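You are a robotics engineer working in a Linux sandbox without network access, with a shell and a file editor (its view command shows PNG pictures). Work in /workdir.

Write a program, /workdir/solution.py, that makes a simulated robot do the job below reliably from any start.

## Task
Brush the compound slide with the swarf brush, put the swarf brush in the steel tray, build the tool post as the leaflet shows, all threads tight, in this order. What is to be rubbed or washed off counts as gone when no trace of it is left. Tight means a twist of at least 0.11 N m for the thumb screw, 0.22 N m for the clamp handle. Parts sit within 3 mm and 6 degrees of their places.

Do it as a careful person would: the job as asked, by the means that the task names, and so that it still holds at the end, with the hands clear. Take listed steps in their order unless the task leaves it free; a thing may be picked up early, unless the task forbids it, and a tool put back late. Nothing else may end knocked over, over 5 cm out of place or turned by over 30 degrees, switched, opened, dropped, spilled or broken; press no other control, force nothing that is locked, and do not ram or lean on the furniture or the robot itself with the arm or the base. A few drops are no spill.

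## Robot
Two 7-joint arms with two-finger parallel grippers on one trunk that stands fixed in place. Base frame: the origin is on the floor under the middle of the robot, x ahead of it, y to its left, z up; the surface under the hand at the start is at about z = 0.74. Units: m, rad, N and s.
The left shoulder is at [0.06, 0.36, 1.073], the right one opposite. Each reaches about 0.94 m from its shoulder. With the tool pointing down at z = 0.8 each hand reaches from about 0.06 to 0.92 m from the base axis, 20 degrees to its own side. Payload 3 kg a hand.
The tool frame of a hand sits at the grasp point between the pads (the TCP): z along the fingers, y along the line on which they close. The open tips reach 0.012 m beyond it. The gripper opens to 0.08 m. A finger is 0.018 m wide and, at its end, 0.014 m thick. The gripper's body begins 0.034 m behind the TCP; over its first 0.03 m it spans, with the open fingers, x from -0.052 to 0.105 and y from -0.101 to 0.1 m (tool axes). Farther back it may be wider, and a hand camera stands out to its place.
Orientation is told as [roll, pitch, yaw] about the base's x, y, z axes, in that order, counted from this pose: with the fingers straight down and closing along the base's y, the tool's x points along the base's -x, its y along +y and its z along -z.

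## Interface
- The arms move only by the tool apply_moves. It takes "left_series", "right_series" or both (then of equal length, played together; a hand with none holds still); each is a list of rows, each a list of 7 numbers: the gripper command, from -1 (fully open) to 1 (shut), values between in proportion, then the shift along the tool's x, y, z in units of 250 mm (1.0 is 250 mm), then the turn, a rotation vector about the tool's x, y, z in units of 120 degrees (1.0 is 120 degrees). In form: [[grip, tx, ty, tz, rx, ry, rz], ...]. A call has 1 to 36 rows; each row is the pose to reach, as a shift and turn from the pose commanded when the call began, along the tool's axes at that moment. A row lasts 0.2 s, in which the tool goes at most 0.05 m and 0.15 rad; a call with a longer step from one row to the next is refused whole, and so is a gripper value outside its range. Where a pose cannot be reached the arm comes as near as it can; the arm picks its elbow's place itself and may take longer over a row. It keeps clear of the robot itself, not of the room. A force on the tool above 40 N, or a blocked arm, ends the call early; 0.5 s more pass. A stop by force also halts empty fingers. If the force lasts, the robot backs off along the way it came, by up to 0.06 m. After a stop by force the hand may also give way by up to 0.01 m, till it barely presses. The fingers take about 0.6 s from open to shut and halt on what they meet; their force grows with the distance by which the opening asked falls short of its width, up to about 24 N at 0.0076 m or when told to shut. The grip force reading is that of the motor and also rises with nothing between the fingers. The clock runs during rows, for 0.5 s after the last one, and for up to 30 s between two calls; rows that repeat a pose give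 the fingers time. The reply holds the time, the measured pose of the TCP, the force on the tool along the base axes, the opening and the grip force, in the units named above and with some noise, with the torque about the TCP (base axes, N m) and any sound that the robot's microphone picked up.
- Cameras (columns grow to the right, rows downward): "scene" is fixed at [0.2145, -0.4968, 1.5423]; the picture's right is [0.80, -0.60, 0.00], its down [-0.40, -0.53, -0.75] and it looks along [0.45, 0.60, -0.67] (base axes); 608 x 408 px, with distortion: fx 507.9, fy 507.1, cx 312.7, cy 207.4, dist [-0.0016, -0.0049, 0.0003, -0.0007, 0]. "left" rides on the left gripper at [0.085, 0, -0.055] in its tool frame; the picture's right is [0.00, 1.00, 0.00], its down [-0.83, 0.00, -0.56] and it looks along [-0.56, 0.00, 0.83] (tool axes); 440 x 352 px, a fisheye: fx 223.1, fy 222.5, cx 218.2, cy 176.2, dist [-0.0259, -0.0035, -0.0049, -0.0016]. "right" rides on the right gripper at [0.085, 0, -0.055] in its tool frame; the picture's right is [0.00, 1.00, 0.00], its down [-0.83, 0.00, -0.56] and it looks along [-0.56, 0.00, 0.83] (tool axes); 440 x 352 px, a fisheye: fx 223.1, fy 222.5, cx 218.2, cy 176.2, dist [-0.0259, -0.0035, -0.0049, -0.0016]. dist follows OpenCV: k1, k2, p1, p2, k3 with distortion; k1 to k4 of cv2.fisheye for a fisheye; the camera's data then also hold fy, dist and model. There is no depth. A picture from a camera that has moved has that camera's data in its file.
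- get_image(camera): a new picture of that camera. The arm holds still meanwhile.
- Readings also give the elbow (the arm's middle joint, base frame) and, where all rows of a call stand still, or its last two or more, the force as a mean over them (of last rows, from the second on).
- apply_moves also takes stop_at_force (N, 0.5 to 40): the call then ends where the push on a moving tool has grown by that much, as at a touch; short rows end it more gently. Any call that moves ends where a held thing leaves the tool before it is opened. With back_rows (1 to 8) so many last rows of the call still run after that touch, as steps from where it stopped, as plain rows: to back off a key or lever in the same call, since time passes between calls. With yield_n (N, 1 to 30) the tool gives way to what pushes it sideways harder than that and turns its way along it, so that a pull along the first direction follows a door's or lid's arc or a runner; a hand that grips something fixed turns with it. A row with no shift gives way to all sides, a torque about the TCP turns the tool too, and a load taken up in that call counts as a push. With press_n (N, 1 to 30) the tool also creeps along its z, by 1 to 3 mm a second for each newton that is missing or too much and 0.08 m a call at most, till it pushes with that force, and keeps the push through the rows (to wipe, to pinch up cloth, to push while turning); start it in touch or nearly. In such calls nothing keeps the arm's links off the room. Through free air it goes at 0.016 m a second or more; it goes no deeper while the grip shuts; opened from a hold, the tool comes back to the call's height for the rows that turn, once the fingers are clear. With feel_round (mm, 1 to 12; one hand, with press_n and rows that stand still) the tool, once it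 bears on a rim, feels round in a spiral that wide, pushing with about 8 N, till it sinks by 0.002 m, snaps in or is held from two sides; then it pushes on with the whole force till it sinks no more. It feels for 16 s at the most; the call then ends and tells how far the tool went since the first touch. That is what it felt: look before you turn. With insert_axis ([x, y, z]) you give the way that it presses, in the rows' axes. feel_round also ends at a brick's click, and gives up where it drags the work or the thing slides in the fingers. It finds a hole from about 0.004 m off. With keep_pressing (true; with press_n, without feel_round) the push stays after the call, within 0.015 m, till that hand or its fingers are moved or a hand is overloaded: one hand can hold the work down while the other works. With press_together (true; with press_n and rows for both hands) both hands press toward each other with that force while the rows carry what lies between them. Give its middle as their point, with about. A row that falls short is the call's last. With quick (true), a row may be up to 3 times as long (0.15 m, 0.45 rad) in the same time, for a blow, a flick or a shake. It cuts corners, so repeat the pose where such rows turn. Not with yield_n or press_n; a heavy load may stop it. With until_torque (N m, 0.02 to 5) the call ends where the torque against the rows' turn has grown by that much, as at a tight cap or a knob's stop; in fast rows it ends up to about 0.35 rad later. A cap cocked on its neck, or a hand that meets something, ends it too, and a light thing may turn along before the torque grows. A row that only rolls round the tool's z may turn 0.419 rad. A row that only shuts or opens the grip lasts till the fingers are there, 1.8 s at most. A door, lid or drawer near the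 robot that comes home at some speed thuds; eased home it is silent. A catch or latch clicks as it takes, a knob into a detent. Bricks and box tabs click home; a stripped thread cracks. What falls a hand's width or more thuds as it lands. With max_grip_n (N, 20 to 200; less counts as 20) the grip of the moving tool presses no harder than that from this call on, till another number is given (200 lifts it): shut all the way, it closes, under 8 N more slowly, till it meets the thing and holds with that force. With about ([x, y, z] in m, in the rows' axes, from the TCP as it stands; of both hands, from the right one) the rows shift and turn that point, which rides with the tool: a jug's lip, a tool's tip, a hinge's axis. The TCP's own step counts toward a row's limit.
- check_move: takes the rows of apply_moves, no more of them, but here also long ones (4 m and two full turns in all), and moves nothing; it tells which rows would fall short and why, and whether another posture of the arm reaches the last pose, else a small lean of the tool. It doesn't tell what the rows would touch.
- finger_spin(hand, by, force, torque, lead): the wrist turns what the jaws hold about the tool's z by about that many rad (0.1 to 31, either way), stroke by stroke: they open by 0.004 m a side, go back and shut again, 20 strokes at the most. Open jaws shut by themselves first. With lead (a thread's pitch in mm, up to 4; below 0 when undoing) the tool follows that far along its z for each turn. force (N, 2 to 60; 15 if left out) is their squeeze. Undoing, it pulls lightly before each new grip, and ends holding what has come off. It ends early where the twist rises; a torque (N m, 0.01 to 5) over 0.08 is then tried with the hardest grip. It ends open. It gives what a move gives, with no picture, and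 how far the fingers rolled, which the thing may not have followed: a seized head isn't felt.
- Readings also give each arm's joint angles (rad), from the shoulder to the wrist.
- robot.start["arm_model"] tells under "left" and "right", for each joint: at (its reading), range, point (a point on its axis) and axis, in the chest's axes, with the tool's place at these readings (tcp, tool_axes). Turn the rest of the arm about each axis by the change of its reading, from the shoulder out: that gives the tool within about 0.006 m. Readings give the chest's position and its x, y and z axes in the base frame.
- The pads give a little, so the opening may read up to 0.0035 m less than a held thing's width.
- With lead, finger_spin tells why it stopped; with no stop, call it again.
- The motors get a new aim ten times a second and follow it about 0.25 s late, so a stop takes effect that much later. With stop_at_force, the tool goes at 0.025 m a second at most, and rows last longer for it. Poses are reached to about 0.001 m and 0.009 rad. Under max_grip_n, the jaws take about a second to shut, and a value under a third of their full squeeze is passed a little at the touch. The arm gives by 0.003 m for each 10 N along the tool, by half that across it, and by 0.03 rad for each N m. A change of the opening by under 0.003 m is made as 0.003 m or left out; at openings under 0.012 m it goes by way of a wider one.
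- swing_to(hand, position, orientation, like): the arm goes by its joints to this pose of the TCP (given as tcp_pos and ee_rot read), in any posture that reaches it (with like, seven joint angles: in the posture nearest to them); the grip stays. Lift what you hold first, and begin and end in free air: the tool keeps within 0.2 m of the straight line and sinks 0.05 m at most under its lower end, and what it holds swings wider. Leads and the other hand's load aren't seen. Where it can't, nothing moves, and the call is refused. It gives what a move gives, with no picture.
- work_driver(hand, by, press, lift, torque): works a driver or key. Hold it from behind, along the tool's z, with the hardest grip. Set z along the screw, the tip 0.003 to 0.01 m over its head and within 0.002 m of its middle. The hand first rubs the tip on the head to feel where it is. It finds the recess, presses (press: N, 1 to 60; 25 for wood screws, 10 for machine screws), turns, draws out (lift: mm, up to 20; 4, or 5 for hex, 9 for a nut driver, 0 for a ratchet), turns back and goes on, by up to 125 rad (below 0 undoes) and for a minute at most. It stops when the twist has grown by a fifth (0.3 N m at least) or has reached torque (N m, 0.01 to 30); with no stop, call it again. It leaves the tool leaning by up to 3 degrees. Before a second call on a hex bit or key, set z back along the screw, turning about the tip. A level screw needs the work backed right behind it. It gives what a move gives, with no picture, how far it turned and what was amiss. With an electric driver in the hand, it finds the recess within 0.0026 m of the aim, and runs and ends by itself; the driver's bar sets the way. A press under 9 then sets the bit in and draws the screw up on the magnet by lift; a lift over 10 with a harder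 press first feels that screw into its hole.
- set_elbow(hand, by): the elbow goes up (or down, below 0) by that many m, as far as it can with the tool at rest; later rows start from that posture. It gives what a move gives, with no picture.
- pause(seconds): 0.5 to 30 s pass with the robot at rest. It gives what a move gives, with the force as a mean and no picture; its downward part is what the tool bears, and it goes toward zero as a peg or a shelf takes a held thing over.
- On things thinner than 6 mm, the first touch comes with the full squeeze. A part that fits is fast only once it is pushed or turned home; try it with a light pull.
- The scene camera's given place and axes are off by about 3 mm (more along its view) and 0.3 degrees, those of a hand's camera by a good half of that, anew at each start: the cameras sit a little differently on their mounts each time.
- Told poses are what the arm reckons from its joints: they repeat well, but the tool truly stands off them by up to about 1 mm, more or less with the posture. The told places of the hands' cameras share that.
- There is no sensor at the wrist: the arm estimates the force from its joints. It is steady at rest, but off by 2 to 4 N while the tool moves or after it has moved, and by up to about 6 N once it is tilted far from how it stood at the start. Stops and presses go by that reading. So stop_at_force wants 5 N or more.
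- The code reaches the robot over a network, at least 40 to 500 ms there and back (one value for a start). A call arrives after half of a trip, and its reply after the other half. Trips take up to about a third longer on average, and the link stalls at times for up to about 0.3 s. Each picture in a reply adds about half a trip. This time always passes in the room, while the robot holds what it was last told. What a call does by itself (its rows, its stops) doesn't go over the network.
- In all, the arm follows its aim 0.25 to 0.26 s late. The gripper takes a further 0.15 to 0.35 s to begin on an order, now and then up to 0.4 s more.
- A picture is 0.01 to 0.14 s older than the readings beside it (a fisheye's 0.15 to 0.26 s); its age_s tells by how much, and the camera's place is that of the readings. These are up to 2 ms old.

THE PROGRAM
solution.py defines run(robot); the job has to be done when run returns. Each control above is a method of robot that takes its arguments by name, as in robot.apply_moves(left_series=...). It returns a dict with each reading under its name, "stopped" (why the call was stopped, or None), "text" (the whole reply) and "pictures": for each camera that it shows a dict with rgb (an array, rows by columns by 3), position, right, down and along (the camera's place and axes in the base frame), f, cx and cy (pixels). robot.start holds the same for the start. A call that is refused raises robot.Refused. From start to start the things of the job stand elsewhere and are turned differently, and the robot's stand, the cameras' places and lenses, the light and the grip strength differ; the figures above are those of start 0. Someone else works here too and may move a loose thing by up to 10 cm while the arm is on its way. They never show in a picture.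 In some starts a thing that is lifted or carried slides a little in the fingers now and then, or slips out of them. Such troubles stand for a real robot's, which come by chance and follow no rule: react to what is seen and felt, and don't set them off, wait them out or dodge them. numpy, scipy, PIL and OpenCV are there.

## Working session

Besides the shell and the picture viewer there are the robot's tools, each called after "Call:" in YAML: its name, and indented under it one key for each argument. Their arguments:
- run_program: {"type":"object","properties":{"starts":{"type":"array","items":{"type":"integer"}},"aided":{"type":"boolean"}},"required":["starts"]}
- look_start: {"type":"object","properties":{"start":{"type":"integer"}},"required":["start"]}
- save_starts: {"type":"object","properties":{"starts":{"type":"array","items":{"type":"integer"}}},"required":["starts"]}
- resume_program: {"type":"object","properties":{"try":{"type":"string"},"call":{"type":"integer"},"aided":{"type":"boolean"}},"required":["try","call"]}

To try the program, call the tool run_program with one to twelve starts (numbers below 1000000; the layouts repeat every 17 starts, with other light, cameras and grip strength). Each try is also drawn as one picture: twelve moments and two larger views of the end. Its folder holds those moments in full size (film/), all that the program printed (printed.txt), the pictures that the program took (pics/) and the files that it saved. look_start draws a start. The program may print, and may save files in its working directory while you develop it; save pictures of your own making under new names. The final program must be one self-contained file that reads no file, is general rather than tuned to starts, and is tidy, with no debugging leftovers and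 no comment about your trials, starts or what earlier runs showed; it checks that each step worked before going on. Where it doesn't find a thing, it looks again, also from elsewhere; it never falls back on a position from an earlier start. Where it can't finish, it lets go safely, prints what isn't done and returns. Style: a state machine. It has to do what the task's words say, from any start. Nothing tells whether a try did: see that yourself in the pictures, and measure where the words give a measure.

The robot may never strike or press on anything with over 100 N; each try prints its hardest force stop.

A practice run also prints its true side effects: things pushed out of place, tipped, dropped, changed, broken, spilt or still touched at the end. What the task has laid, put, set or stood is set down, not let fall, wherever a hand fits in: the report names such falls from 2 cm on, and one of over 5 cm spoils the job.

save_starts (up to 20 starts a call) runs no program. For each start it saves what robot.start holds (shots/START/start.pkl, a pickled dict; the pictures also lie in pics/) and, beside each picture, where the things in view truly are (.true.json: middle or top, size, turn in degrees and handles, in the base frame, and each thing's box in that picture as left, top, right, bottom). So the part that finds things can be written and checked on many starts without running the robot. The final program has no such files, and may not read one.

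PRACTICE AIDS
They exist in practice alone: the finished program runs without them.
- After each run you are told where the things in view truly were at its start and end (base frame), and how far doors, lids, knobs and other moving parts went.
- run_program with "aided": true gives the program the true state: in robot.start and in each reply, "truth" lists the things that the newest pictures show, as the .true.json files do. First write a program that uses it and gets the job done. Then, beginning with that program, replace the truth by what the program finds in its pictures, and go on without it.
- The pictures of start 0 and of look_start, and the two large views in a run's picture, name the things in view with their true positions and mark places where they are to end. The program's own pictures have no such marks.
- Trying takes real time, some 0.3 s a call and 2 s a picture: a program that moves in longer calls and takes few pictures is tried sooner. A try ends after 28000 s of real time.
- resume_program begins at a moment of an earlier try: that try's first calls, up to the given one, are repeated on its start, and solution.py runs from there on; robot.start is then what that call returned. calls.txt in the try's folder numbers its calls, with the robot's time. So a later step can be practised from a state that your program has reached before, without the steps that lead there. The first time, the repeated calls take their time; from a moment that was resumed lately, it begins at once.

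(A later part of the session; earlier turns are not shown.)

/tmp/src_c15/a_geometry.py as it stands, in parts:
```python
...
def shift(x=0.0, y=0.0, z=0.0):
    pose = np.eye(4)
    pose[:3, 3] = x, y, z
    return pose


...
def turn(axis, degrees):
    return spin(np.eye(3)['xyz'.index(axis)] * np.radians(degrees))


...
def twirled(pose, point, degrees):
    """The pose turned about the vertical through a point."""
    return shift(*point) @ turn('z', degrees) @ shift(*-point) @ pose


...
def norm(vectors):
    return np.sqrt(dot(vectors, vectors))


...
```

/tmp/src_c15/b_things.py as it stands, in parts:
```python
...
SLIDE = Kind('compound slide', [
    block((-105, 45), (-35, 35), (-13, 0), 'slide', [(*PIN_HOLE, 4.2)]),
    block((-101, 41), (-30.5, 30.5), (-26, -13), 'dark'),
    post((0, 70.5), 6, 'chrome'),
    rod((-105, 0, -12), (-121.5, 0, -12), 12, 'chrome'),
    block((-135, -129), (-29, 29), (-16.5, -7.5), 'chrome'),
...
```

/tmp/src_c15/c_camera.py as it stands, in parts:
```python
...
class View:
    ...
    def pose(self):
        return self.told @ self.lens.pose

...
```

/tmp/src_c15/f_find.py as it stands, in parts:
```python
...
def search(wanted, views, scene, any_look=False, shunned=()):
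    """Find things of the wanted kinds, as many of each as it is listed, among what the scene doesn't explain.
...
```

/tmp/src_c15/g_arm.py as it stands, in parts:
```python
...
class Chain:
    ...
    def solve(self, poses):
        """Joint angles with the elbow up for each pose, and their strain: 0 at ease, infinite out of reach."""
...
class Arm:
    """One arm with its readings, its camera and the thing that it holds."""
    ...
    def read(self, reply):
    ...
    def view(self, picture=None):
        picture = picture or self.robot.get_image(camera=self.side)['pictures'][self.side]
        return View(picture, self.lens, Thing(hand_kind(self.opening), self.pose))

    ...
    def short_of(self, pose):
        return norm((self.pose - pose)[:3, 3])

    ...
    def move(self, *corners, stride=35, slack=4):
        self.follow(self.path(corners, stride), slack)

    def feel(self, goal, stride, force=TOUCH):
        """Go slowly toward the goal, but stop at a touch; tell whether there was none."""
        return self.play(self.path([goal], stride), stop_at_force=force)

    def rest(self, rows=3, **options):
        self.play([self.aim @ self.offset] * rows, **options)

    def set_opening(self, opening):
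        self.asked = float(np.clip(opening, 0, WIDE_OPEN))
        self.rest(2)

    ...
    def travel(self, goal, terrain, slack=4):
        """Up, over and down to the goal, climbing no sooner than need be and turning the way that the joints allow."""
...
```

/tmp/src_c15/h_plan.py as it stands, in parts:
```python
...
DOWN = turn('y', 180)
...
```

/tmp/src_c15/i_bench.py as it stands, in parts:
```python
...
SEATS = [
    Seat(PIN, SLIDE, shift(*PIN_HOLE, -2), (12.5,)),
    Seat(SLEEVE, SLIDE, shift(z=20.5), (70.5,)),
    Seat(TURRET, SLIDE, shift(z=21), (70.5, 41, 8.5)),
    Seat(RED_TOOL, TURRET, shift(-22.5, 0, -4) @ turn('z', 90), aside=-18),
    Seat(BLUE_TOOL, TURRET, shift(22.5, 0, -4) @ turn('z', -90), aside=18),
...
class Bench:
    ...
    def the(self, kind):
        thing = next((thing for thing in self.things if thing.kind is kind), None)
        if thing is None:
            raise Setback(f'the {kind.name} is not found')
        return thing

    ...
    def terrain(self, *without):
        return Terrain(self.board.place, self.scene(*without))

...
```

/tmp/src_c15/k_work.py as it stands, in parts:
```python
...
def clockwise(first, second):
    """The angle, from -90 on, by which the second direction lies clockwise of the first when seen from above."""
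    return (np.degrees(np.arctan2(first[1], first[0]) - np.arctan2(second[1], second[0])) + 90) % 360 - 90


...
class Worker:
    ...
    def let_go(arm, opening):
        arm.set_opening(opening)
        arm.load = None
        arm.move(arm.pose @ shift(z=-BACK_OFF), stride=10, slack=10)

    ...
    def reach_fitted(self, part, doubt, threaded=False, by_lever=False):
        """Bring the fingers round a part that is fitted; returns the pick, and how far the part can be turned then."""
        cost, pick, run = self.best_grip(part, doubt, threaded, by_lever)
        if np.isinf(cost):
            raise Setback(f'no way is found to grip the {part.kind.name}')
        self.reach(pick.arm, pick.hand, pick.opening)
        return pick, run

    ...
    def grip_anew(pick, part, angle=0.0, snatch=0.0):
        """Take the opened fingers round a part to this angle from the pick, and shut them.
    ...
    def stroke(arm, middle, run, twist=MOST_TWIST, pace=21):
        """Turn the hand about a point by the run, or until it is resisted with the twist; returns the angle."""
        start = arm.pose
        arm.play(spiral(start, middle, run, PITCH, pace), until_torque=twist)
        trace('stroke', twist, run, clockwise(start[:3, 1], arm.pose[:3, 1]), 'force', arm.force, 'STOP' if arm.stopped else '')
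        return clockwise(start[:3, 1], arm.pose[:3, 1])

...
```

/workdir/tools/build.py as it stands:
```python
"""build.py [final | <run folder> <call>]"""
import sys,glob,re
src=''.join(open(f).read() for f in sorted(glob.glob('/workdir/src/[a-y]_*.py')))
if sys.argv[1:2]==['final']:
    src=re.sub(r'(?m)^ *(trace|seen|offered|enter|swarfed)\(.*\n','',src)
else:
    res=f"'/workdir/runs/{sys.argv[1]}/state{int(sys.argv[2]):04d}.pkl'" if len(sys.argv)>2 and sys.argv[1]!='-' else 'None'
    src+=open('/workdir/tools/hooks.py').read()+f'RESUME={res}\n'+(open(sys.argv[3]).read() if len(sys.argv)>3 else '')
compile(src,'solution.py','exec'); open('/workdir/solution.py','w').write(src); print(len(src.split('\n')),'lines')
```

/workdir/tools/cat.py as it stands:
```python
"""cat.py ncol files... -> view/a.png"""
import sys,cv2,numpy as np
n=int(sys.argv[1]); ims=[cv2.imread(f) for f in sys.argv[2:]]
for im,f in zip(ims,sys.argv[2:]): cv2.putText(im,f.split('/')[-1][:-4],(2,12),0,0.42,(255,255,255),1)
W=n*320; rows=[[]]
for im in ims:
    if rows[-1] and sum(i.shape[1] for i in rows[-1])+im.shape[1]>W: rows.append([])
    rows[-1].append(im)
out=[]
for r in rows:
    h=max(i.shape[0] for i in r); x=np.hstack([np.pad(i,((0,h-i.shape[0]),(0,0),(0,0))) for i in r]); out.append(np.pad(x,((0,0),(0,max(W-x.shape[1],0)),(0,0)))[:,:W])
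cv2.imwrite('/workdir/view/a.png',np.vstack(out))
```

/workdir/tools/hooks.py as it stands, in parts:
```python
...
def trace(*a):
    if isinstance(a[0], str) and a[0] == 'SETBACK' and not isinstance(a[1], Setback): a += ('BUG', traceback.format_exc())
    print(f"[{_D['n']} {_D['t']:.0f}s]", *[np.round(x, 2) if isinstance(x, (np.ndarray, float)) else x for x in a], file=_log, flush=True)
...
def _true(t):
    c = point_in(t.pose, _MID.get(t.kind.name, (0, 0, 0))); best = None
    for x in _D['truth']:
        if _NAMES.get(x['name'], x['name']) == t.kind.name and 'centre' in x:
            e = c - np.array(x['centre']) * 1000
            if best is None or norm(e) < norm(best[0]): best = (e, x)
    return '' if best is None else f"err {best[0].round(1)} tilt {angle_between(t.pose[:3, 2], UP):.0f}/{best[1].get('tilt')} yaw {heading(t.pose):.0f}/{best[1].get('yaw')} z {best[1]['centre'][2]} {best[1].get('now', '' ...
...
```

```bash
cd /workdir; cat src/g*; grep -n -A12 "^HANDLE" src/b*
```

```text
# ---------------------------------------------------------------- the arms

TOUCH = 6.5


def pose_of(position, axes):
    pose = shift(*np.array(position) * 1000)
    pose[:3, :3] = Rotation.from_matrix(np.transpose(axes)).as_matrix()
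    return pose


class Chain:
    """An arm's joints, to tell beforehand what it reaches and where its wrist will be."""

    def __init__(self, model, chest):
        self.at, (self.low, self.high) = np.array(model['at']), np.array(model['range']).T
        self.points = apply(chest, np.array(model['point']) * 1000)
        self.axes = unit(np.array(model['axis'])) @ chest[:3, :3].T
        self.tool = chest @ pose_of(model['tcp'], model['tool_axes'])

    def forward(self, joints):
        """For each row of joint angles: the tool's pose, and the points and axes of the joints."""
        turned, moved, points, axes = np.tile(np.eye(3), (len(joints), 1, 1)), 0, [], []
        for point, axis, angle in zip(self.points, self.axes, (joints - self.at).T[:, :, None, None]):
            points.append(turned @ point + moved)
            axes.append(turned @ axis)
            cross = np.cross(np.eye(3), axis)
            turned = turned @ (np.eye(3) + np.sin(angle) * cross + (1 - np.cos(angle)) * (cross @ cross))
            moved = points[-1] - turned @ point
        poses = np.tile(np.eye(4), (len(joints), 1, 1))
        poses[:, :3, :3], poses[:, :3, 3] = turned, moved
        return poses @ self.tool, np.stack(points, 1), np.stack(axes, 1)

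    def solve(self, poses):
        """Joint angles with the elbow up for each pose, and their strain: 0 at ease, infinite out of reach."""
        def bearing(vectors):
            return np.arctan2(vectors[..., 1], vectors[..., 0])

        joints = np.tile(self.at * (1, 0, 0, 0, 0, 0, 1) + (0, 0.8, 0, 1.3, 0, 1.0, 0), (len(poses), 1))
        swing = bearing(poses[:, :3, 3] - self.points[0]) - bearing(self.tool[:3, 3] - self.points[0])
        roll = bearing(poses[:, :2, 0] + poses[:, 1::-1, 1] * (-1, 1)) - bearing(self.tool[:3, 0])
        joints[:, 0] += swing * self.axes[0, 2]
        joints[:, 6] += (roll - swing) * self.axes[6, 2]
        for elbow_play in [0] * 6 + [0.4] * 8:
            reached, points, axes = self.forward(joints)
            turning = np.cross(reached[:, :3, :3], poses[:, :3, :3], axis=1).sum(2) / 2
            error, play = np.c_[(poses - reached)[:, :3, 3] / 300, turning], np.array([1, 1, elbow_play, 1, 1, 1, 1])
            slopes = np.dstack([np.cross(axes, reached[:, None, :3, 3] - points) / 300, axes]) * play[:, None]
            stiffness = slopes @ np.swapaxes(slopes, 1, 2) + 3e-4 * np.eye(7)
            step = np.linalg.solve(stiffness, slopes @ error[..., None])[..., 0] * play
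            joints += step / np.maximum(np.abs(step).max(1, keepdims=True) / 0.5, 1)
            joints[:, 3] = np.maximum(joints[:, 3], 0.58)
        middle = (self.low[6] + self.high[6]) / 2
        joints[:, 6] = (joints[:, 6] - middle + np.pi) % (2 * np.pi) + middle - np.pi
        room = np.minimum(joints - self.low, self.high - joints).min(1)
        strain = np.maximum(0.6 - room, 0) * 1.5 + np.maximum(0.95 - joints[:, 3], 0) * 5
        return joints, np.where((norm(error) < 0.002) & (room > 0.15), strain, np.inf)

    def wrist_points(self, joints):
        """Points round the underside of the wrist and the forearm."""
        _, points, axes = self.forward(joints)
        elbow, wrist, flange = points[:, 3], points[:, 4], points[:, 6]
        behind = flange + axes[:, 6] * dot(wrist - flange, axes[:, 6])[:, None]
        middles = np.stack([behind, wrist, 0.75 * wrist + 0.25 * elbow, (wrist + elbow) / 2], 1)
        shell = np.vstack([-UP] + [circle(1, 0.55) * np.sin(slope) - UP * np.cos(slope) for slope in (0.6, 1.1)])
        return (middles[:, :, None] + 62 * shell).reshape(len(joints), -1, 3)


def between(start, end, stride):
    """Poses after start up to end, at most a stride and a slight turn apart."""
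    step = step_between(start, end)
    count = int(max(norm(step[:3]) / stride, norm(step[3:]) / 0.12)) + 1
    return [nudged(start, step * (i + 1) / count) for i in range(count)]


class Arm:
    """One arm with its readings, its camera and the thing that it holds."""

    def __init__(self, robot, side):
        self.robot, self.side, start = robot, side, robot.start
        self.chain = Chain(start['arm_model'][side], pose_of(start['chest position'], start['chest axes']))
        self.lens = Lens(start['pictures'][side])
        self.offset, self.pads = np.eye(4), np.zeros(3)
        self.load = self.grasped = self.hold = self.width = self.square = self.aim = None
        self.read(start)
        self.asked = min(self.opening, WIDE_OPEN)
        self.mount = inv(self.told) @ self.view(start['pictures'][side]).told

    def read(self, reply):
        position, angles, self.joints, self.force, opening = (
            np.array(reply[f'{self.side}_{name}']) for name in ('tcp_pos', 'ee_rot', 'joint angles', 'force', 'opening'))
        self.told = pose_of(position, (Rotation.from_euler('xyz', angles).as_matrix() * (-1, 1, -1)).T)
        self.opening, self.stopped, self.text = float(opening) * 1000, reply['stopped'], reply['text']
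        if self.aim is None or self.stopped or 'is now the measured' in self.text or 'out of reach' in self.text:
            self.aim = self.told
        if self.load:
            self.load.pose = self.pose @ self.hold

    @property
    def pose(self):
        """Where the fingers truly are."""
        return self.told @ self.offset

    def view(self, picture=None):
        picture = picture or self.robot.get_image(camera=self.side)['pictures'][self.side]
        return View(picture, self.lens, Thing(hand_kind(self.opening), self.pose))

    def play(self, poses, openings=(), **options):
        """Go through the poses and any openings, one to a row; tell whether nothing stopped the arm.

        Rows count from the commanded pose, which is reckoned along and drawn toward the readings in free moves.
        """
        poses, openings = list(poses), iter(openings)
        while poses:
            rows, start = [], self.aim
            while poses and len(rows) < 36:
                step = step_between(np.eye(4), inv(start) @ poses[0] @ inv(self.offset))
                if rows and norm(step[3:]) > 2.9:
                    break
                self.asked = next(openings, self.asked)
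                rows.append([1 - 2 * self.asked / WIDE_OPEN, *step[:3] / 250, *step[3:] / np.radians(120)])
                self.aim = poses.pop(0) @ inv(self.offset)
            try:
                self.read(self.robot.apply_moves(**{f'{self.side}_series': np.array(rows).tolist()}, **options))
            except self.robot.Refused as refusal:
                self.aim = start
                raise Setback(f'a move was refused: {refusal}') from refusal
            if self.stopped or poses and 'out of reach' in self.text:
                return False
        if not options:
            lag = step_between(self.aim, self.told)
            trace('   lag', lag) if norm(lag[:3]) > 2.5 else None
            self.aim = nudged(self.aim, lag * np.repeat([1 - 1.2 / max(norm(lag[:3]), 1.7), 0.3], 3))
        return True

    def short_of(self, pose):
        return norm((self.pose - pose)[:3, 3])

    def follow(self, poses, slack=4, openings=()):
        """Go through the poses, and make sure of ending within the slack of the last."""
        free = self.play(poses, openings)
        if free and slack < self.short_of(poses[-1]) < 20:
            free = self.play(self.path(poses[-1:]))
        if not free or self.short_of(poses[-1]) > slack:
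            raise Setback(f'the {self.side} arm was held up: {self.stopped or "it fell short"}')

    def path(self, corners, stride=35):
        """The poses that go straight from corner to corner and come to rest."""
        poses = [self.pose]
        for corner in corners:
            poses += between(poses[-1], corner, stride) + [corner]
        return poses[1:] + poses[-1:]

    def move(self, *corners, stride=35, slack=4):
        self.follow(self.path(corners, stride), slack)

    def feel(self, goal, stride, force=TOUCH):
        """Go slowly toward the goal, but stop at a touch; tell whether there was none."""
        return self.play(self.path([goal], stride), stop_at_force=force)

    def rest(self, rows=3, **options):
        self.play([self.aim @ self.offset] * rows, **options)

    def set_opening(self, opening):
        self.asked = float(np.clip(opening, 0, WIDE_OPEN))
        self.rest(2)

    def holds(self, width):
        """Whether the shut fingers stand as they do on a thing of this width, which dents the pads a little."""
        return width - 3.5 < self.opening < width + 0.3

    def points(self):
        """Points all round the hand and its load, in the tool frame."""
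        points = [BODY_POINTS, finger_points(min(self.opening, self.asked), max(self.opening, self.asked))]
        if self.load:
            points.append(apply(self.hold, self.load.kind.skin[0][thinned(len(self.load.kind.skin[0]), 200)]))
        return np.vstack(points)

    def clear_heights(self, poses, terrain, margin=12):
        """The height for each pose from which on hand and load pass over everything by more than the margin."""
        points = apply(poses, self.points())
        return poses[..., 2, 3] + (terrain.height(points, margin) - points[..., 2]).max(-1) + margin + 2

    def raised(self, pose, terrain, least=0):
        """The pose raised by the least given, and further if it takes that to be clear of everything."""
        return shift(z=max(self.clear_heights(pose, terrain) - pose[2, 3], least)) @ pose

    def vantage(self, points, terrain):
        """A pose, tilted as the hand is now, from which its camera sees the points well past fingers and load."""
        middle, eye = points.mean(0), self.mount[:3, 3]
        aim = point_in(self.pose @ self.mount, 150 * UP)
        places = spread_over(range(-120, 121, 20), range(-120, 121, 20), 0, range(-90, 91, 45))
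        poses = shift(*middle) @ places @ shift(*-aim) @ self.pose
        poses[:, 2, 3] = np.maximum(poses[:, 2, 3], self.clear_heights(poses, terrain))
        rays = apply(inv(poses), points) - eye
        pixels = self.lens.project(rays @ self.mount[:3, :3])
        shown = sample(self.lens.usable.astype(np.float32), pixels + 0.1 * (pixels - self.lens.centre)) > 0.99
        for shape in hand_kind(self.opening).shapes + Thing(self.load.kind, self.hold).shapes():
            near, far = replace(shape, half=shape.half + 4).span(eye, unit(rays))
            shown &= (near > far) | (far < 0)
        back = point_in(poses, eye)[:, None] - points
        for way in (10, 20, 30, 45, 60):
            passing = points + way * unit(back)
            shown &= terrain.height(passing) < passing[..., 2]
        merit = shown.mean(1) ** 6 * (150 / norm(rays) * np.sqrt(np.clip(unit(back)[..., 2], 0, 0.8))).mean(1)
        return poses[np.argmax(merit - 0.1 * self.chain.solve(poses)[1])]

    def mind_elbow(self, terrain):
        """Bring the elbow back up, high above the bench, if it has wandered far aside."""
        pose = shift(z=70) @ self.raised(self.pose, terrain)
        told = pose @ inv(self.offset)
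        (joints,), (strain,) = self.chain.solve(told[None])
        if abs(joints[2] - self.joints[2]) < 0.6 or np.isinf(strain):
            return
        self.move(pose, slack=40)
        angles = Rotation.from_matrix(told[:3, :3] * (-1, 1, -1)).as_euler('xyz')
        trace('elbow', self.joints, joints)
        with suppress(self.robot.Refused):
            self.read(self.robot.swing_to(hand=self.side, position=(told[:3, 3] / 1000).tolist(),
                                          orientation=angles.tolist(), like=joints.tolist()))
            self.aim = self.told
            trace('swung', self.joints, self.short_of(pose))

    def travel(self, goal, terrain, slack=4):
        """Up, over and down to the goal, climbing no sooner than need be and turning the way that the joints allow."""
        self.mind_elbow(terrain)
        (joints,), _ = self.chain.solve(goal[None])
        shares = np.linspace(0, 1, 61)[:, None]
        path = self.chain.forward(self.joints + shares * (joints - self.joints))[0]
        path[:, :3, 3] = self.pose[:3, 3] + shares * (goal - self.pose)[:3, 3]
        path[0], path[-1] = self.pose, goal
        needed, gone = self.clear_heights(path, terrain), norm((path - self.pose)[:, :2, 3])
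        climb = np.minimum((needed - np.maximum(gone - 25, 0)).max() + gone, needed.max())
        path[:, 2, 3] = np.maximum(path[:, 2, 3], climb)
        steps = np.array([step_between(*pair) for pair in zip(path, path[1:])])
        stride = 22 if self.load else 40
        rows = np.r_[0, np.maximum(norm(steps[:, :3]) / stride, norm(steps[:, 3:]) / 0.13).cumsum()]
        marks = np.interp(np.linspace(0, rows[-1], int(rows[-1]) + 2)[1:], rows, np.arange(61)).clip(0, 59.999)
        over = [nudged(path[int(mark)], steps[int(mark)] * (mark % 1)) for mark in marks]
        up, down = between(self.pose, path[0], 25), between(path[-1], goal, 30)
        self.follow(up + up[-1:] + over + over[-1:] + down + [goal] * 2, slack)
88:HANDLE_PEG = (21.3, -275.2)
89:HANDLE_BALL = (70, 0, 26)
90-PIN_HOLE = (-19, -19)
91-SCREW_HOLES = [(22.5, 22.5), (-22.5, -22.5), (22.5, -22.5), (-22.5, 22.5)]
92-TABLE_TOP = -15
93-
94-TABLE = Kind('table', [block((-200, 400), (-800, 800), (-50, TABLE_TOP), 'table')], 50)
95-LEAFLET = Kind('leaflet', [block((-211, 211), (0, 302), (-2, 0), 'paper').moved(foot @ turn('x', 62))
96-                           for foot in (turn('z', -90), shift(284) @ turn('z', 90))], 12)
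97-BOARD = Kind('board', board_shapes(), 7)
98-TRAY = Kind('tray', [block((-136, 136), (-37, 37), (0, 4), 'tray')]
99-            + [block((-130, 130), (34 * side, 37 * side), (4, 18), 'tray') for side in (-1, 1)]
100-            + [block((133 * side, 136 * side), (-31, 31), (4, 18), 'tray') for side in (-1, 1)], 8, repeat=180)
101-SLIDE = Kind('compound slide', [
--
126:HANDLE = Kind('clamp handle', [
127-    post((-18, 0), 13.7, 'dark'),
128-    post((0, 18), 12.1, 'dark'),
129-    rod((12, 0, 10.9), (62, 0, 23.2), 3.4, 'chrome'),
130-    ball(HANDLE_BALL, 9.7, 'dark')], 3, (), (5, 40, 165, (0, 90), (0, -90), (-9, 90), (-9, -90), (0, 135), (0, -135)))
131-LEVER = Kind('lever of the clamp handle', HANDLE.shapes[2:], 2)
132-LYING = ((3, 90), (3, -90))
133-REVERSIBLE = (PIN, SLEEVE, WASHER, COLLAR)
134-
135-# Where the board's holes, pegs and bars hold things.
136-STANDS = {SCREW: [shift(*at, 36) for at in RACK_HOLES], PIN: [shift(*PIN_STAND, 10.5)],
137-          SLEEVE: [shift(*PEGS[0], 20.5)], WASHER: [shift(*PEGS[1], 8.6)], COLLAR: [shift(*PEGS[2], 7)],
138-          HANDLE: [shift(*HANDLE_PEG, 19)], BRUSH: [shift(-85, 156, 13.5) @ turn('z', -90)]}
```

```bash
cd /workdir; cat > tools/x_e1.py <<'E'
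def _ty(t):
    import re
    m = re.search(r'yaw \S+/(\S+)', _true(t)); return float(m[1]) if m and m[1] != 'None' else np.nan
_read = Arm.read
def _read2(self, reply):
    _read(self, reply); self.torque = np.array(reply[f'{self.side}_wrist_torque'])
Arm.read = _read2
def experiment(self):
    seat = SEATS[-1]; handle = self.bench.fitted[seat]; slide = self.bench.the(SLIDE)
    Z = {}
    def rel(arm, tag):
        arm.view(); r = _ty(handle) - _ty(slide)
        Z.setdefault('y', r - 40.7)
        trace('REL', tag, 'past', (Z['y'] - r + 180) % 360 - 180, 'slide', _ty(slide), 'torque', arm.torque, 'force', arm.force, 'open', arm.opening)
    pick, run = self.reach_fitted(handle, self.doubt, True, True); arm = pick.arm
    rel(arm, 'reached')
    self.grip_anew(pick, handle); rel(arm, 'gripped')
    self.stroke(arm, handle.place, 127, pace=5); rel(arm, 'stopped')
    arm.rest(5); rel(arm, 'rested')
    for _ in range(4):
        self.stroke(arm, handle.place, 5, 1.2, 2); rel(arm, 'on')
    arm.set_opening(pick.opening); rel(arm, 'opened')
    arm.rest(10); rel(arm, 'rested')
    self.let_go(arm, pick.opening); rel(arm, 'off')
E
python3 tools/build.py 046_start34 320 tools/x_e1.py; sed -n 318,322p runs/046_start34/calls.txt | cut -c1-150
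```

```text
2715 lines
318 814.5 s get_image
319 818.0 s apply_moves
320 818.4 s get_image
321 823.8 s apply_moves
322 827.5 s apply_moves
```

Call:
resume_program:
  try: "046_start34"
  call: 320
  aided: true

```text
start 34: the program ran to its end; ended at 864 s after 26 calls; force stops 0; side effects: post handle is still touched; picture: runs/047_start34/film.png
truly, at the start (base frame, m): swarf brush middle [0.66, 0.3, 0.768], turned -90.0 degrees; compound slide middle [0.77, 0.074, 0.803], turned -90.0 degrees; post tray top [0.745, 0.437, 0.759], turned -90.0 degrees; index pin middle [0.626, -0.073, 0.765], turned -56.0 degrees; centre sleeve middle [0.771, -0.24, 0.776], turned 130.0 degrees; tool turret middle [0.853, 0.29, 0.776], turned -174.0 degrees; blue turning tool middle [0.783, 0.347, 0.768], turned -90.0 degrees; red turning tool middle [0.782, -0.085, 0.768], turned 90.0 degrees; thrust washer middle [0.66, -0.143, 0.764], turned -90.0 degrees; spacing collar middle [0.66, -0.232, 0.762], turned -120.0 degrees; thumb screw middle [0.871, -0.027, 0.762], turned -71.0 degrees; thumb screw middle [0.599, -0.172, 0.756], turned 123.0 degrees; thumb screw middle [0.628, 0.019, 0.762], turned 149.0 degrees; thumb screw middle [0.749, 0.269, 0.762], turned 117.0 degrees; clamp handle middle [0.8, -0.16, 0.781], turned 0.0 degrees; green brush bristles middle [0.66, 0.199, 0.769], turned to 0.6 degrees (shut 0.0, open 50.0)
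truly, at the end (base frame, m): swarf brush middle [0.66, 0.3, 0.768], turned -90.0 degrees; compound slide middle [0.771, 0.074, 0.804], turned -90.0 degrees; post tray top [0.745, 0.437, 0.759], turned -90.0 degrees; tool turret middle [0.771, 0.134, 0.803], turned 180.0 degrees; blue turning tool middle [0.783, 0.347, 0.768], turned -90.0 degrees; red turning tool middle [0.782, -0.085, 0.768], turned 90.0 degrees; thrust washer middle [0.772, 0.134, 0.826], turned -61.0 degrees; spacing collar middle [0.772, 0.134, 0.835], turned -87.0 degrees; thumb screw middle [0.871, -0.027, 0.762], turned -71.0 degrees; thumb screw middle [0.66, 0.136, 0.776], turned -159.0 degrees; thumb screw middle [0.628, 0.018, 0.762], turned 148.0 degrees; thumb screw middle [0.749, 0.269, 0.762], turned 117.0 degrees; clamp handle middle [0.795, 0.159, 0.868], turned 48.0 degrees; tool post board middle [0.745, 0.115, 0.755], turned -90.0 degrees; green brush bristles middle [0.66, 0.199, 0.769], turned to 0.6 degrees (shut 0.0, open 50.0); leaflet middle [1.011, 0.062, 0.873], turned -87.0 degrees
truly, parts that move: green brush bristles turns from 0 (shut) to 50 (open) degrees: 0.6 at the start, 0.6 to 0.6 on the way, 0.6 at the end
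```

```bash
cd /workdir; cut -c1-220 runs/047_start34/log.txt; ls runs/047_start34/pics | head -30
```

```text
[320 0s] plan stroke left 1.44 tilt 11.98 run 180 opening 41.1 [ 0.   0.  -0.5] 145.0
[324 833s] reached  [-0.76 -0.14 -0.1 ]
[325 833s] REL reached past -40.7 slide -90.0 torque [-0.29  0.17  0.11] force [1.1 0.9 1. ] open 40.6
[326 836s] grip clamp handle 27.6 [ 4.3 -0.1  0.6]
[327 836s] REL gripped past -40.7 slide -90.0 torque [-0.36  0.11  0.09] force [ 4.3 -0.1  0.6] open 27.6
[328 842s]    !! stopped in row 19 (left hand): the torque grew by the amount asked; the commanded pose is now the measured one stopped in row 19 (left hand): the torque grew by the amount asked; the commanded pose is no
[328 842s] stroke 0.6 127 88.55 force [-1.3  1.1 -0.3] STOP
[329 842s] REL stopped past 21.3 slide -90.0 torque [-0.07 -0.12 -0.17] force [-1.3  1.1 -0.3] open 27.6
[331 845s] REL rested past 21.3 slide -90.0 torque [-0.01 -0.09 -0.21] force [-1.3  0.  -0.1] open 27.6
[332 847s] stroke 1.2 5 3.02 force [-5.1  2.2  2.2] 
[333 847s] REL on past 22.3 slide -90.0 torque [-0.43 -0.39  0.72] force [-5.1  2.2  2.2] open 27.6
[334 849s] stroke 1.2 5 3.11 force [-8.6  2.1  1.8] 
[335 849s] REL on past 24.3 slide -90.0 torque [-0.49 -0.22  0.85] force [-8.6  2.1  1.8] open 28.0
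[336 851s] stroke 1.2 5 3.1 force [-9.3  1.5  2.8] 
[337 851s] REL on past 24.3 slide -90.0 torque [-0.63 -0.28  0.88] force [-9.3  1.5  2.8] open 28.0
[338 853s] stroke 1.2 5 2.85 force [-7.7  2.1  2.4] 
[339 853s] REL on past 25.3 slide -90.0 torque [-0.47 -0.23  0.93] force [-7.7  2.1  2.4] open 28.0
[341 856s] REL opened past 26.3 slide -90.0 torque [-0.07 -0.1   0.17] force [-1.4  0.4  1.9] open 40.9
[343 860s] REL rested past 26.3 slide -90.0 torque [-0.1  -0.05  0.1 ] force [-0.4  0.4  1.7] open 40.9
[346 864s] REL off past 26.3 slide -90.0 torque [-0.09  0.17  0.19] force [-7.7  7.3 -3. ] open 41.3
[346 864s] END real 1030s
369_left.json
369_left.png
374_left.json
374_left.png
376_left.json
376_left.png
378_left.json
378_left.png
380_left.json
380_left.png
382_left.json
382_left.png
384_left.json
384_left.png
386_left.json
386_left.png
388_left.json
388_left.png
390_left.json
390_left.png
392_left.json
392_left.png
396_left.json
396_left.png
```

```bash
cd /workdir; grep -H 'REL 6 \(clamp\|run_down\)' runs/*/log.txt | cut -c1-150; ls runs | tail -50 | tr '\n' ' '
```

```text
runs/036_start43/log.txt:[905 2394s] REL 6 run_down past 20.0 carrier -90.0
runs/036_start43/log.txt:[926 2437s] REL 6 clamp past 41.0 carrier -90.0
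runs/036_start44/log.txt:[851 1987s] REL 6 run_down past 24.0 carrier -90.0
runs/036_start44/log.txt:[869 2023s] REL 6 clamp past 40.0 carrier -90.0
runs/036_start65/log.txt:[1009 2319s] REL 6 run_down past 26.0 carrier -90.0
runs/036_start65/log.txt:[1024 2349s] REL 6 clamp past 38.0 carrier -90.0
runs/037_start43/log.txt:[880 2334s] REL 6 run_down past 24.0 carrier -90.0
runs/037_start43/log.txt:[892 2366s] REL 6 clamp past 50.0 carrier -90.0
runs/037_start50/log.txt:[886 2293s] REL 6 run_down past 24.0 carrier -90.0
runs/037_start50/log.txt:[898 2324s] REL 6 clamp past 48.0 carrier -90.0
runs/037_start51/log.txt:[848 2120s] REL 6 run_down past 23.0 carrier -90.0
runs/037_start51/log.txt:[860 2152s] REL 6 clamp past 49.0 carrier -90.0
runs/037_start53/log.txt:[889 2279s] REL 6 run_down past 25.0 carrier -90.0
runs/037_start53/log.txt:[901 2312s] REL 6 clamp past 50.0 carrier -90.0
runs/037_start54/log.txt:[940 2493s] REL 6 run_down past 25.0 carrier -90.0
runs/037_start54/log.txt:[962 2539s] REL 6 clamp past 49.0 carrier -90.0
runs/042_start59/log.txt:[834 2028s] REL 6 run_down past -1.0 carrier -90.0
runs/042_start59/log.txt:[949 2272s] REL 6 clamp past 48.0 carrier -90.0
runs/042_start62/log.txt:[843 2051s] REL 6 run_down past 1.0 carrier -90.0
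runs/042_start62/log.txt:[878 2128s] REL 6 clamp past 52.0 carrier -90.0
runs/044_start59/log.txt:[1729 3848s] REL 6 run_down past 46.0 carrier -90.0
runs/044_start59/log.txt:[1897 4187s] REL 6 clamp past 54.0 carrier -90.0
runs/044_start74/log.txt:[2242 5008s] REL 6 run_down past -3.0 carrier -147.0
runs/045_start40/log.txt:[453 1226s] REL 6 run_down past 2.99 carrier -145.0
runs/045_start40/log.txt:[483 1304s] REL 6 clamp past 44.99 carrier -147.0
runs/045_start57/log.txt:[461 1079s] REL 6 run_down past -3.74 carrier -146.0
runs/045_start57/log.txt:[483 1130s] REL 6 clamp past 43.26 carrier -150.0
runs/046_start24/log.txt:[446 1000s] REL 6 run_down past -36.44 carrier -90.0
runs/046_start24/log.txt:[494 1104s] REL 6 clamp past 32.56 carrier -90.0
runs/046_start30/log.txt:[291 690s] REL 6 run_down past -37.76 carrier -90.0
runs/046_start30/log.txt:[328 772s] REL 6 clamp past 28.24 carrier -90.0
runs/046_start34/log.txt:[313 804s] REL 6 run_down past -40.74 carrier -90.0
runs/046_start34/log.txt:[350 895s] REL 6 clamp past 24.26 carrier -90.0
runs/046_start65/log.txt:[350 782s] REL 6 run_down past -88.63 carrier -90.0
runs/046_start65/log.txt:[397 887s] REL 6 clamp past 29.37 carrier -90.0
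032_start49 033_start37 033_start39 033_start57 033_start65 034_start37 034_start39 034_start57 034_start65 035_start65 036_start43 036_start44 036_start65 036_start74 037_start43 037_start50 037_start51 037_start52 037_start53 037_start54 037_start55 037_start56 038_start56 039_start56 040_start56 041_start58 041_start59 041_start60 041_start61 041_start62 041_start63 041_start64 041_start66 042_start59 042_start60 042_start62 042_start63 044_start59 044_start60 044_start63 044_start74 045_start40 045_start57 045_start65 045_start74 046_start24 046_start30 046_start34 046_start65 047_start34 
```

```bash
cd /workdir; python3 tools/cat.py 3 runs/047_start34/pics/{374,376,380,388,390,396}_left.png; cat src/e*; grep -n "BACK_OFF *[,=]" src/*.py | head -3
```

```text
# ---------------------------------------------------------------- the gripper, in its tool frame

WIDE_OPEN = 80.0
BACK_OFF = 28
PAD_MIDDLE, PAD_HALF = np.array([0, 2.9]), np.array([8.5, 8.5])
PADS = Kind('pads', [block((-8.6, 8.6), (40.3 * side, 49.4 * side), (-6.2, 9.4), 'hand') for side in (-1, 1)], 2)
HOUSING = [block((-20.5, 20.5), (-101, 101), (-107, -34), 'hand'), block((-52, -20), (-15, 15), (-78, -45), 'hand')]
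CAMERA = block((-13, 13), (-15, 15), (-28, 0), 'hand').moved(shift(85, 0, -55) @ turn('y', -34))
BODY = Kind('hand', HOUSING + [
    CAMERA, CAMERA.moved(shift(z=-BACK_OFF)), post((-125, -109), 90, 'hand'),
    block((-30, 30), (-12, 12), (-10, 0), 'hand').moved(shift(52, 0, -77) @ turn('y', -19))], 11)
BODY_POINTS = np.vstack([BODY.skin[0][BODY.skin[1][:, 2] > -1], BODY.creases[BODY.creases[:, 2:, 2].max(1) > 0.5, 0]])


def hand_kind(opening):
    """What a hand's own camera sees of it."""
    shapes, inner = list(HOUSING), opening / 2
    for side in (-1, 1):
        slant = block((-9, 9), (-6, 6), (-15, 15), 'hand').moved(shift(0, side * (inner + 14), -14) @ turn('x', 35 * side))
        shapes += [block((-9, 9), (side * inner, side * (inner + 14)), (-9, 12.2), 'hand'), slant,
                   block((-10, 10), (side * (inner + 10), side * (inner + 27)), (-34, -24), 'hand')]
    return Kind('hand', shapes)


def finger_points(shut, opened):
    """Points round the room that the fingers need to come in along z and to go between two openings."""
    inner, outer = shut / 2 + 1, opened / 2 + 14
    profile = [(y, 12.2) for y in np.linspace(inner, outer, 5)] + [(inner, z) for z in (4, -4, -12, -23)]
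    profile += [(outer + wider, z) for wider, z in ((0, 6), (0, -1), (4, -8), (9, -15), (13, -23), (13, -30))]
    points = [(x, y, z) for x in (-9, -3, 3, 9) for y, z in profile]
    points += itertools.product((-9, 9), (inner + 5, inner + 10), (6, 0, -6, -13, -21))
    return np.vstack([points, np.multiply(points, (1, -1, 1))])
src/e_hand.py:6:BACK_OFF = 28
```

View /workdir/view/a.png

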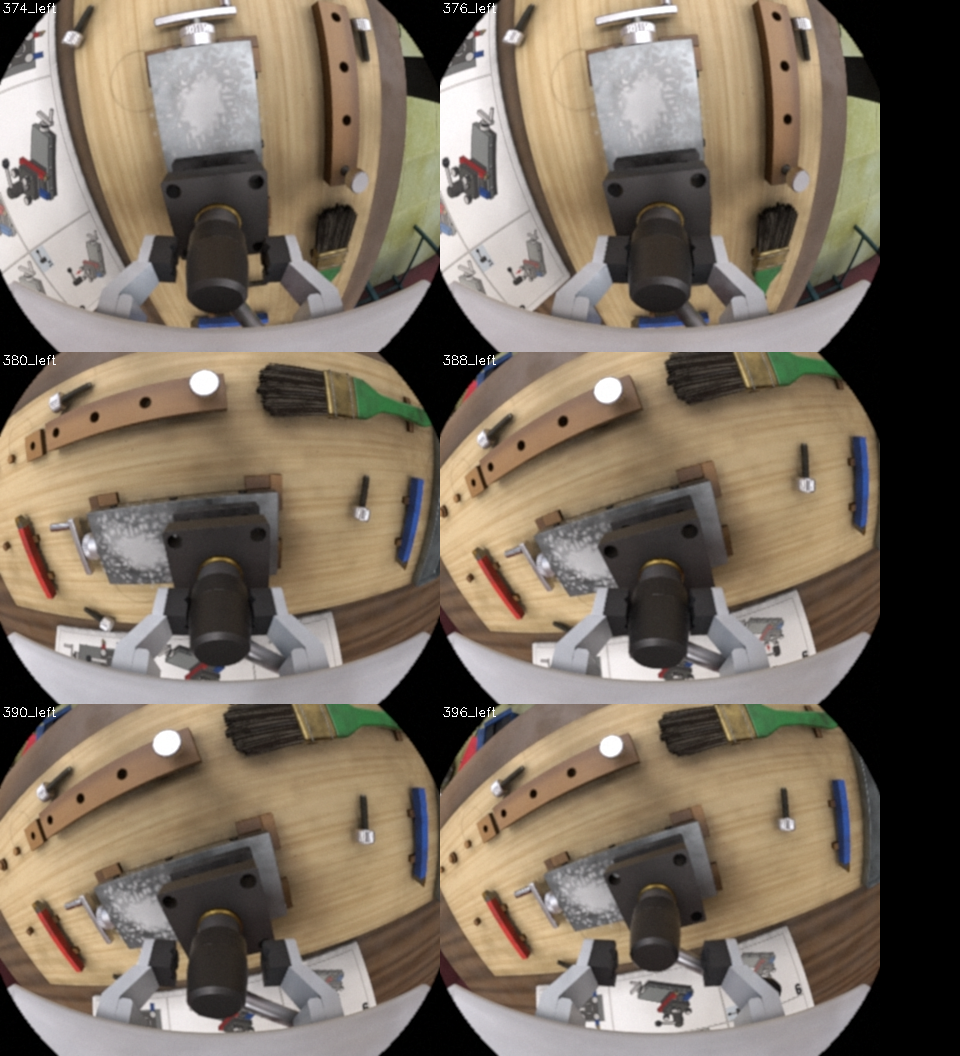

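```bash
cd /workdir; for r in 036_start43 036_start44 036_start65 037_start43 037_start50 037_start51 037_start53 042_start62; do echo == $r; sed -n '/==== CLAMP clamp handle/,/==== INSP/p' runs/$r/log.txt | grep -vE 'truth|lag|track|plan|confirm|misfit' | cut -c1-170 | head -14; done
```

```text
== 036_start43
[905 2394s] ==== CLAMP clamp handle real 4148s
[910 2412s] reached  [-0.57 -0.16  0.08]
[913 2416s] lever True 6.79 twist 0.09 [-0.4 -0.3  0.2] [-0.2 -1.8  0.7]
[916 2421s] lever True 13.66 twist 0.26 [-0.7  0.4 -0.1] [-0.1 -3.5 -0.8]
[919 2427s] lever True 20.9 twist 0.29 [-0.3  0.9  1.1] [ 0.8 -3.2  0.1]
[922 2432s] lever False 25.29 twist 0.01 [ 1.  -3.3  0.1] [ 0.  -3.7  0.8]
[926 2437s] seat clamp handle 0.52 0.36 [ 0.11 -0.42  1.17 -0.07 -0.    4.24]
[926 2437s] turned 20.22 past 42.2
[926 2437s] REL 6 clamp past 41.0 carrier -90.0
[926 2437s] ==== INSPECT  real 4219s
== 036_start44
[851 1987s] ==== CLAMP clamp handle real 3403s
[856 2004s] reached  [ 0.48 -0.34 -0.17]
[859 2008s] lever True 6.97 twist 0.18 [-2.4  3.4  0.9] [-0.8  1.3  1.6]
[862 2013s] lever True 13.87 twist 0.27 [-1.5  4.9  3.1] [1.2 1.9 1.5]
[865 2018s] lever True 20.52 twist 0.47 [-2.4  7.6  2.2] [0.7 1.6 1.2]
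[869 2023s] seat clamp handle 0.52 0.25 [-0.02  0.11  0.95  0.38 -0.01  3.8 ]
[869 2023s] turned 15.93 past 39.5
[869 2023s] REL 6 clamp past 40.0 carrier -90.0
[869 2023s] ==== INSPECT  real 3454s
== 036_start65
[1009 2319s] ==== CLAMP clamp handle real 3590s
[1014 2336s] reached  [ 0.42  0.49 -0.53]
[1017 2340s] lever True 7.25 twist 0.26 [-2.7  0.7  0.5] [ 1.2 -0.8  0.7]
[1020 2344s] lever True 13.92 twist 0.37 [-4.6  0.5  0.6] [-0.1 -2.9 -0.3]
[1024 2349s] seat clamp handle 0.58 0.4 [-0.02 -0.44 -0.17  0.73 -0.01 -0.35]
[1024 2349s] turned 10.37 past 37.11
[1024 2349s] REL 6 clamp past 38.0 carrier -90.0
[1024 2349s] ==== INSPECT  real 3627s
== 037_start43
[880 2334s] ==== CLAMP clamp handle real 3992s
[885 2352s] reached  [ 0.27 -0.5   0.15]
[888 2361s] lever True 33.34 twist 0.7 [1.2 7.3 1.2] [ 1.  -2.8  1.5]
[892 2366s] seat clamp handle 0.55 0.38 [ 0.05 -0.27  0.25 -0.03 -0.51  7.13]
[892 2366s] turned 26.05 past 49.5
[892 2366s] REL 6 clamp past 50.0 carrier -90.0
[892 2366s] ==== INSPECT  real 4029s
== 037_start50
[886 2293s] ==== CLAMP clamp handle real 3530s
[891 2310s] reached  [-0.11 -0.19 -0.33]
[894 2319s] lever False 29.27 twist 0.04 [-0.1  1.8 -1.7] [-0.3  1.1 -1.7]
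[898 2324s] seat clamp handle 0.59 0.24 [ 0.07 -0.07  0.02  0.03  0.05  5.95]
[898 2324s] turned 23.47 past 48.23
[898 2324s] REL 6 clamp past 48.0 carrier -90.0
[898 2324s] ==== INSPECT  real 3567s
== 037_start51
[848 2120s] ==== CLAMP clamp handle real 3524s
[853 2138s] reached  [ 0.67 -0.49  0.03]
[856 2146s] lever True 30.07 twist 0.72 [-1.   9.6 -1.4] [ 1.2 -0.3 -1. ]
[860 2152s] seat clamp handle 0.49 0.29 [-0.1   0.02  0.43  0.2  -0.15  6.44]
[860 2152s] turned 23.47 past 50.13
[860 2152s] REL 6 clamp past 49.0 carrier -90.0
[860 2152s] ==== INSPECT  real 3570s
== 037_start53
[889 2279s] ==== CLAMP clamp handle real 3649s
[894 2298s] reached  [-0.34  0.25  0.15]
[897 2307s] lever True 29.86 twist 0.74 [-5.9  8.4  1.6] [-0.1 -0.8  0.8]
[901 2312s] seat clamp handle 0.53 0.37 [-0.16 -0.07 -0.54  0.34 -0.45  6.11]
[901 2312s] turned 23.41 past 50.26
[901 2312s] REL 6 clamp past 50.0 carrier -90.0
[901 2312s] ==== INSPECT  real 3689s
== 042_start62
[866 2098s] ==== CLAMP clamp handle real 3701s
[870 2110s] reached  [-0.14  0.85  0.13]
[874 2123s] lever True 56.02 twist 0.36 [-0.8 -3.1  5. ] [1.6 1.5 4.1]
[878 2128s] seat clamp handle 0.64 0.17 [ 0.08  0.08  0.2   0.11  0.27 -1.82]
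[878 2128s] turned 52.34 past 53.25
[878 2128s] REL 6 clamp past 52.0 carrier -90.0
[878 2128s] ==== INSPECT  real 3749s
```

```bash
cd /workdir; diff /tmp/src_c14/k_work.py src/k_work.py | grep '^<' | cut -c3-200; diff /tmp/src_c14/l_job.py src/l_job.py | grep '^<' | cut -c3-200
```

```text
PITCH, MOST_TWIST, LEVER_FORCE, CLAMPING_TURN = 1.5, 0.6, 12, 48
        caught = not arm.feel(lifted, 0.7) and arm.short_of(lifted) > 2.5
    def best_grip(self, part, doubt, threaded=False, by=None):
        grasps = grasps_of(by or part.kind)
    def reach_fitted(self, part, doubt, threaded=False, by=None):
        cost, pick, run = self.best_grip(part, doubt, threaded, by)

    @staticmethod
    def push_lever(pick, handle, angle):
        """Push the handle's ball on by the angle with one finger; returns the twist (N m) that this took.

        The force readings hold only while the arm rests, so the push is told from how they change as the fingers open.
        """
        arm = pick.arm
        arm.set_opening(pick.width)
        free = arm.play(spiral(arm.aim @ arm.offset, handle.place, angle, PITCH, 1.5), stop_at_force=LEVER_FORCE)
        pushing = arm.force
        arm.set_opening(pick.opening)
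        lever = (arm.pose[:3, 3] - handle.place) / 1000
        trace('lever', free, clockwise(pick.hand[:3, 1], arm.pose[:3, 1]), 'twist', np.cross(lever, pushing - arm.force)[2], pushing, arm.force)
        return np.cross(lever, pushing - arm.force)[2] if free else norm(lever[:2]) * (LEVER_FORCE - 4)
        self.swarf = self.vantage = self.unproven = None
            poses = [seated @ turn('z', heading(inv(seated) @ part.pose)), on_stand(HANDLE, seated, views)[0]]
        self.unproven, self.turned[seat] = (seat, part), drop.run / 360
    def count_turn(self, pick):
        """Let go of the handle and see how far it has come round with the hand; returns that angle."""
        seat, handle = self.unproven
        before = handle.pose
        handle.pose = before @ turn('z', -clockwise(pick.hand[:3, 1], pick.arm.pose[:3, 1]))
        self.let_go(pick.arm, pick.opening)
        self.prove(pick.arm)
        angle = clockwise(before[:3, 0], handle.pose[:3, 0])
    def run_down(self):
        """Turn the handle by its hub until it has had its turns or no longer follows the fingers."""
        seat = self.step.seat
        while (left := -self.overturn(seat)) > 15:
            pick, run = self.reach_fitted(handle, self.doubt, threaded=True)
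            self.grip_anew(pick, handle)
            self.stroke(pick.arm, handle.place, min(run, left), pace=12)
            if self.count_turn(pick) < 10:
                break
        return self.advance()
    def clamp(self):
        """Push the lever on until it is well past its last turn, or goes no further, and takes more than the twist."""
        handle = self.bench.fitted[seat]
        self.unproven = seat, handle
        for _ in range(20):
            pick, run = self.reach_fitted(handle, self.doubt, threaded=True, by=LEVER)
            twist = self.push_lever(pick, handle, np.clip(CLAMPING_TURN + 9 - self.overturn(seat), 12, run))
            if (self.count_turn(pick) < 1.5 or self.overturn(seat) > CLAMPING_TURN) and twist > seat.twist:
```

```bash
cd /workdir; python3 - <<'E'
s=open('tools/x_e1.py').read()
s=s[:s.index("    pick, run = self.reach_fitted")]
open('tools/x_e0.txt','w').write(s)
open('tools/x_e1.py','w').write(s+'''    pick, run = self.reach_fitted(handle, self.doubt, True, True); arm = pick.arm
    rel(arm, 'reached')
    self.grip_anew(pick, handle)
    self.stroke(arm, handle.place, 75, pace=5); rel(arm, 'hub')
    arm.set_opening(pick.opening); arm.move(shift(z=70) @ arm.pose)
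    handle.pose = handle.pose @ turn('z', -60)
    hand = handle.pose @ turn('z', 22) @ shift(70, 0, 26) @ turn('z', 90) @ DOWN
    hand = min((hand, hand @ turn('z', 180)), key=lambda h: arm.chain.solve(h[None])[1][0])
    arm.travel(shift(z=50) @ hand, self.bench.terrain()); arm.set_opening(0); arm.feel(hand, 3); rel(arm, 'beside')
    for i in range(1, 13):
        arm.move(twirled(hand, handle.place, -3.5 * i), stride=1.5, slack=10); rel(arm, f'push {3.5*i} {clockwise(hand[:3, 1], arm.pose[:3, 1]):.1f} {arm.short_of(twirled(hand, handle.place, -3.5 * i)):.2f}')
        if norm(arm.force) > 11: break
    arm.move(hand, stride=5); rel(arm, 'back')
''')
E
python3 tools/build.py 046_start34 320 tools/x_e1.py
```

```text
2718 lines
```

Call:
resume_program:
  try: "046_start34"
  call: 320
  aided: true

```text
start 34: the program ran to its end; ended at 874 s after 28 calls; force stops 0; side effects: none; picture: runs/048_start34/film.png
truly, at the start (base frame, m): swarf brush middle [0.66, 0.3, 0.768], turned -90.0 degrees; compound slide middle [0.77, 0.074, 0.803], turned -90.0 degrees; post tray top [0.745, 0.437, 0.759], turned -90.0 degrees; index pin middle [0.626, -0.073, 0.765], turned -56.0 degrees; centre sleeve middle [0.771, -0.24, 0.776], turned 130.0 degrees; tool turret middle [0.853, 0.29, 0.776], turned -174.0 degrees; blue turning tool middle [0.783, 0.347, 0.768], turned -90.0 degrees; red turning tool middle [0.782, -0.085, 0.768], turned 90.0 degrees; thrust washer middle [0.66, -0.143, 0.764], turned -90.0 degrees; spacing collar middle [0.66, -0.232, 0.762], turned -120.0 degrees; thumb screw middle [0.871, -0.027, 0.762], turned -71.0 degrees; thumb screw middle [0.599, -0.172, 0.756], turned 123.0 degrees; thumb screw middle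 [0.628, 0.019, 0.762], turned 149.0 degrees; thumb screw middle [0.749, 0.269, 0.762], turned 117.0 degrees; clamp handle middle [0.8, -0.16, 0.781], turned 0.0 degrees; green brush bristles middle [0.66, 0.199, 0.769], turned to 0.6 degrees (shut 0.0, open 50.0)
truly, at the end (base frame, m): swarf brush middle [0.66, 0.3, 0.768], turned -90.0 degrees; compound slide middle [0.77, 0.074, 0.803], turned -90.0 degrees; post tray top [0.745, 0.437, 0.759], turned -90.0 degrees; tool turret middle [0.77, 0.134, 0.802], turned 180.0 degrees; blue turning tool middle [0.783, 0.347, 0.768], turned -90.0 degrees; red turning tool middle [0.782, -0.085, 0.768], turned 90.0 degrees; thrust washer middle [0.77, 0.134, 0.825], turned -62.0 degrees; spacing collar middle [0.771, 0.134, 0.834], turned -88.0 degrees; thumb screw middle [0.871, -0.027, 0.762], turned -71.0 degrees; thumb screw middle [0.66, 0.136, 0.776], turned -159.0 degrees; thumb screw middle [0.628, 0.018, 0.762], turned 148.0 degrees; thumb screw middle [0.749, 0.269, 0.762], turned 117.0 degrees; clamp handle middle [0.791, 0.16, 0.868], turned 51.0 degrees; tool post board middle [0.745, 0.115, 0.755], turned -90.0 degrees; green brush bristles middle [0.66, 0.199, 0.769], turned to 0.6 degrees (shut 0.0, open 50.0); leaflet middle [1.011, 0.062, 0.873], turned -87.0 degrees
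truly, parts that move: green brush bristles turns from 0 (shut) to 50 (open) degrees: 0.6 at the start, 0.6 to 0.6 on the way, 0.6 at the end
```

```bash
cd /workdir; cut -c1-220 runs/048_start34/log.txt
```

```text
[320 0s] plan stroke left 1.44 tilt 11.98 run 180 opening 41.1 [ 0.   0.  -0.5] 145.0
[324 833s] reached  [-0.24  0.4  -0.3 ]
[325 833s] REL reached past -40.7 slide -90.0 torque [-0.23  0.11  0.12] force [0.7 0.5 0.8] open 40.6
[326 836s] grip clamp handle 27.6 [ 3.3 -0.3  0.7]
[327 840s] stroke 0.6 75 74.64 force [-0.7  2.3  0.5] 
[328 840s] REL hub past 14.3 slide -90.0 torque [-0.04  0.01  0.26] force [-0.7  2.3  0.5] open 27.6
[334 854s] REL beside past 14.3 slide -90.0 torque [-0.06  0.19  0.04] force [ 1.2 -0.4  1.3] open 0.0
[336 856s] REL push 3.5 3.4 0.33 past 14.3 slide -90.0 torque [-0.11  0.05  0.03] force [ 0.2 -0.2  1.4] open 0.0
[338 859s] REL push 7.0 7.1 1.00 past 15.3 slide -90.0 torque [-0.14 -0.01  0.03] force [-6.4 -0.5  2.4] open 0.0
[340 862s] REL push 10.5 10.3 1.05 past 18.3 slide -90.0 torque [-0.16  0.02  0.1 ] force [-8.   2.2  2. ] open 0.0
[342 864s] REL push 14.0 14.0 2.30 past 19.3 slide -90.0 torque [-0.17  0.02 -0.03] force [-7.6  4.5  1.6] open 0.0
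[343 867s]    lag [-0.22  2.89 -0.78  0.    0.    0.01]
[344 867s] REL push 17.5 17.2 3.00 past 20.3 slide -90.0 torque [-0.19  0.03  0.  ] force [-7.8  7.2  0.4] open 0.0
[346 870s] REL push 21.0 20.9 2.42 past 22.3 slide -90.0 torque [-0.29  0.04  0.08] force [-7.8  8.4 -1.1] open 0.0
[347 873s]    lag [ 0.98 -3.35  1.22 -0.   -0.   -0.  ]
[348 873s] REL back past 23.3 slide -90.0 torque [-0.06  0.03 -0.01] force [ 1.6 -0.2 -1.4] open 0.0
[348 873s] END real 115s
```

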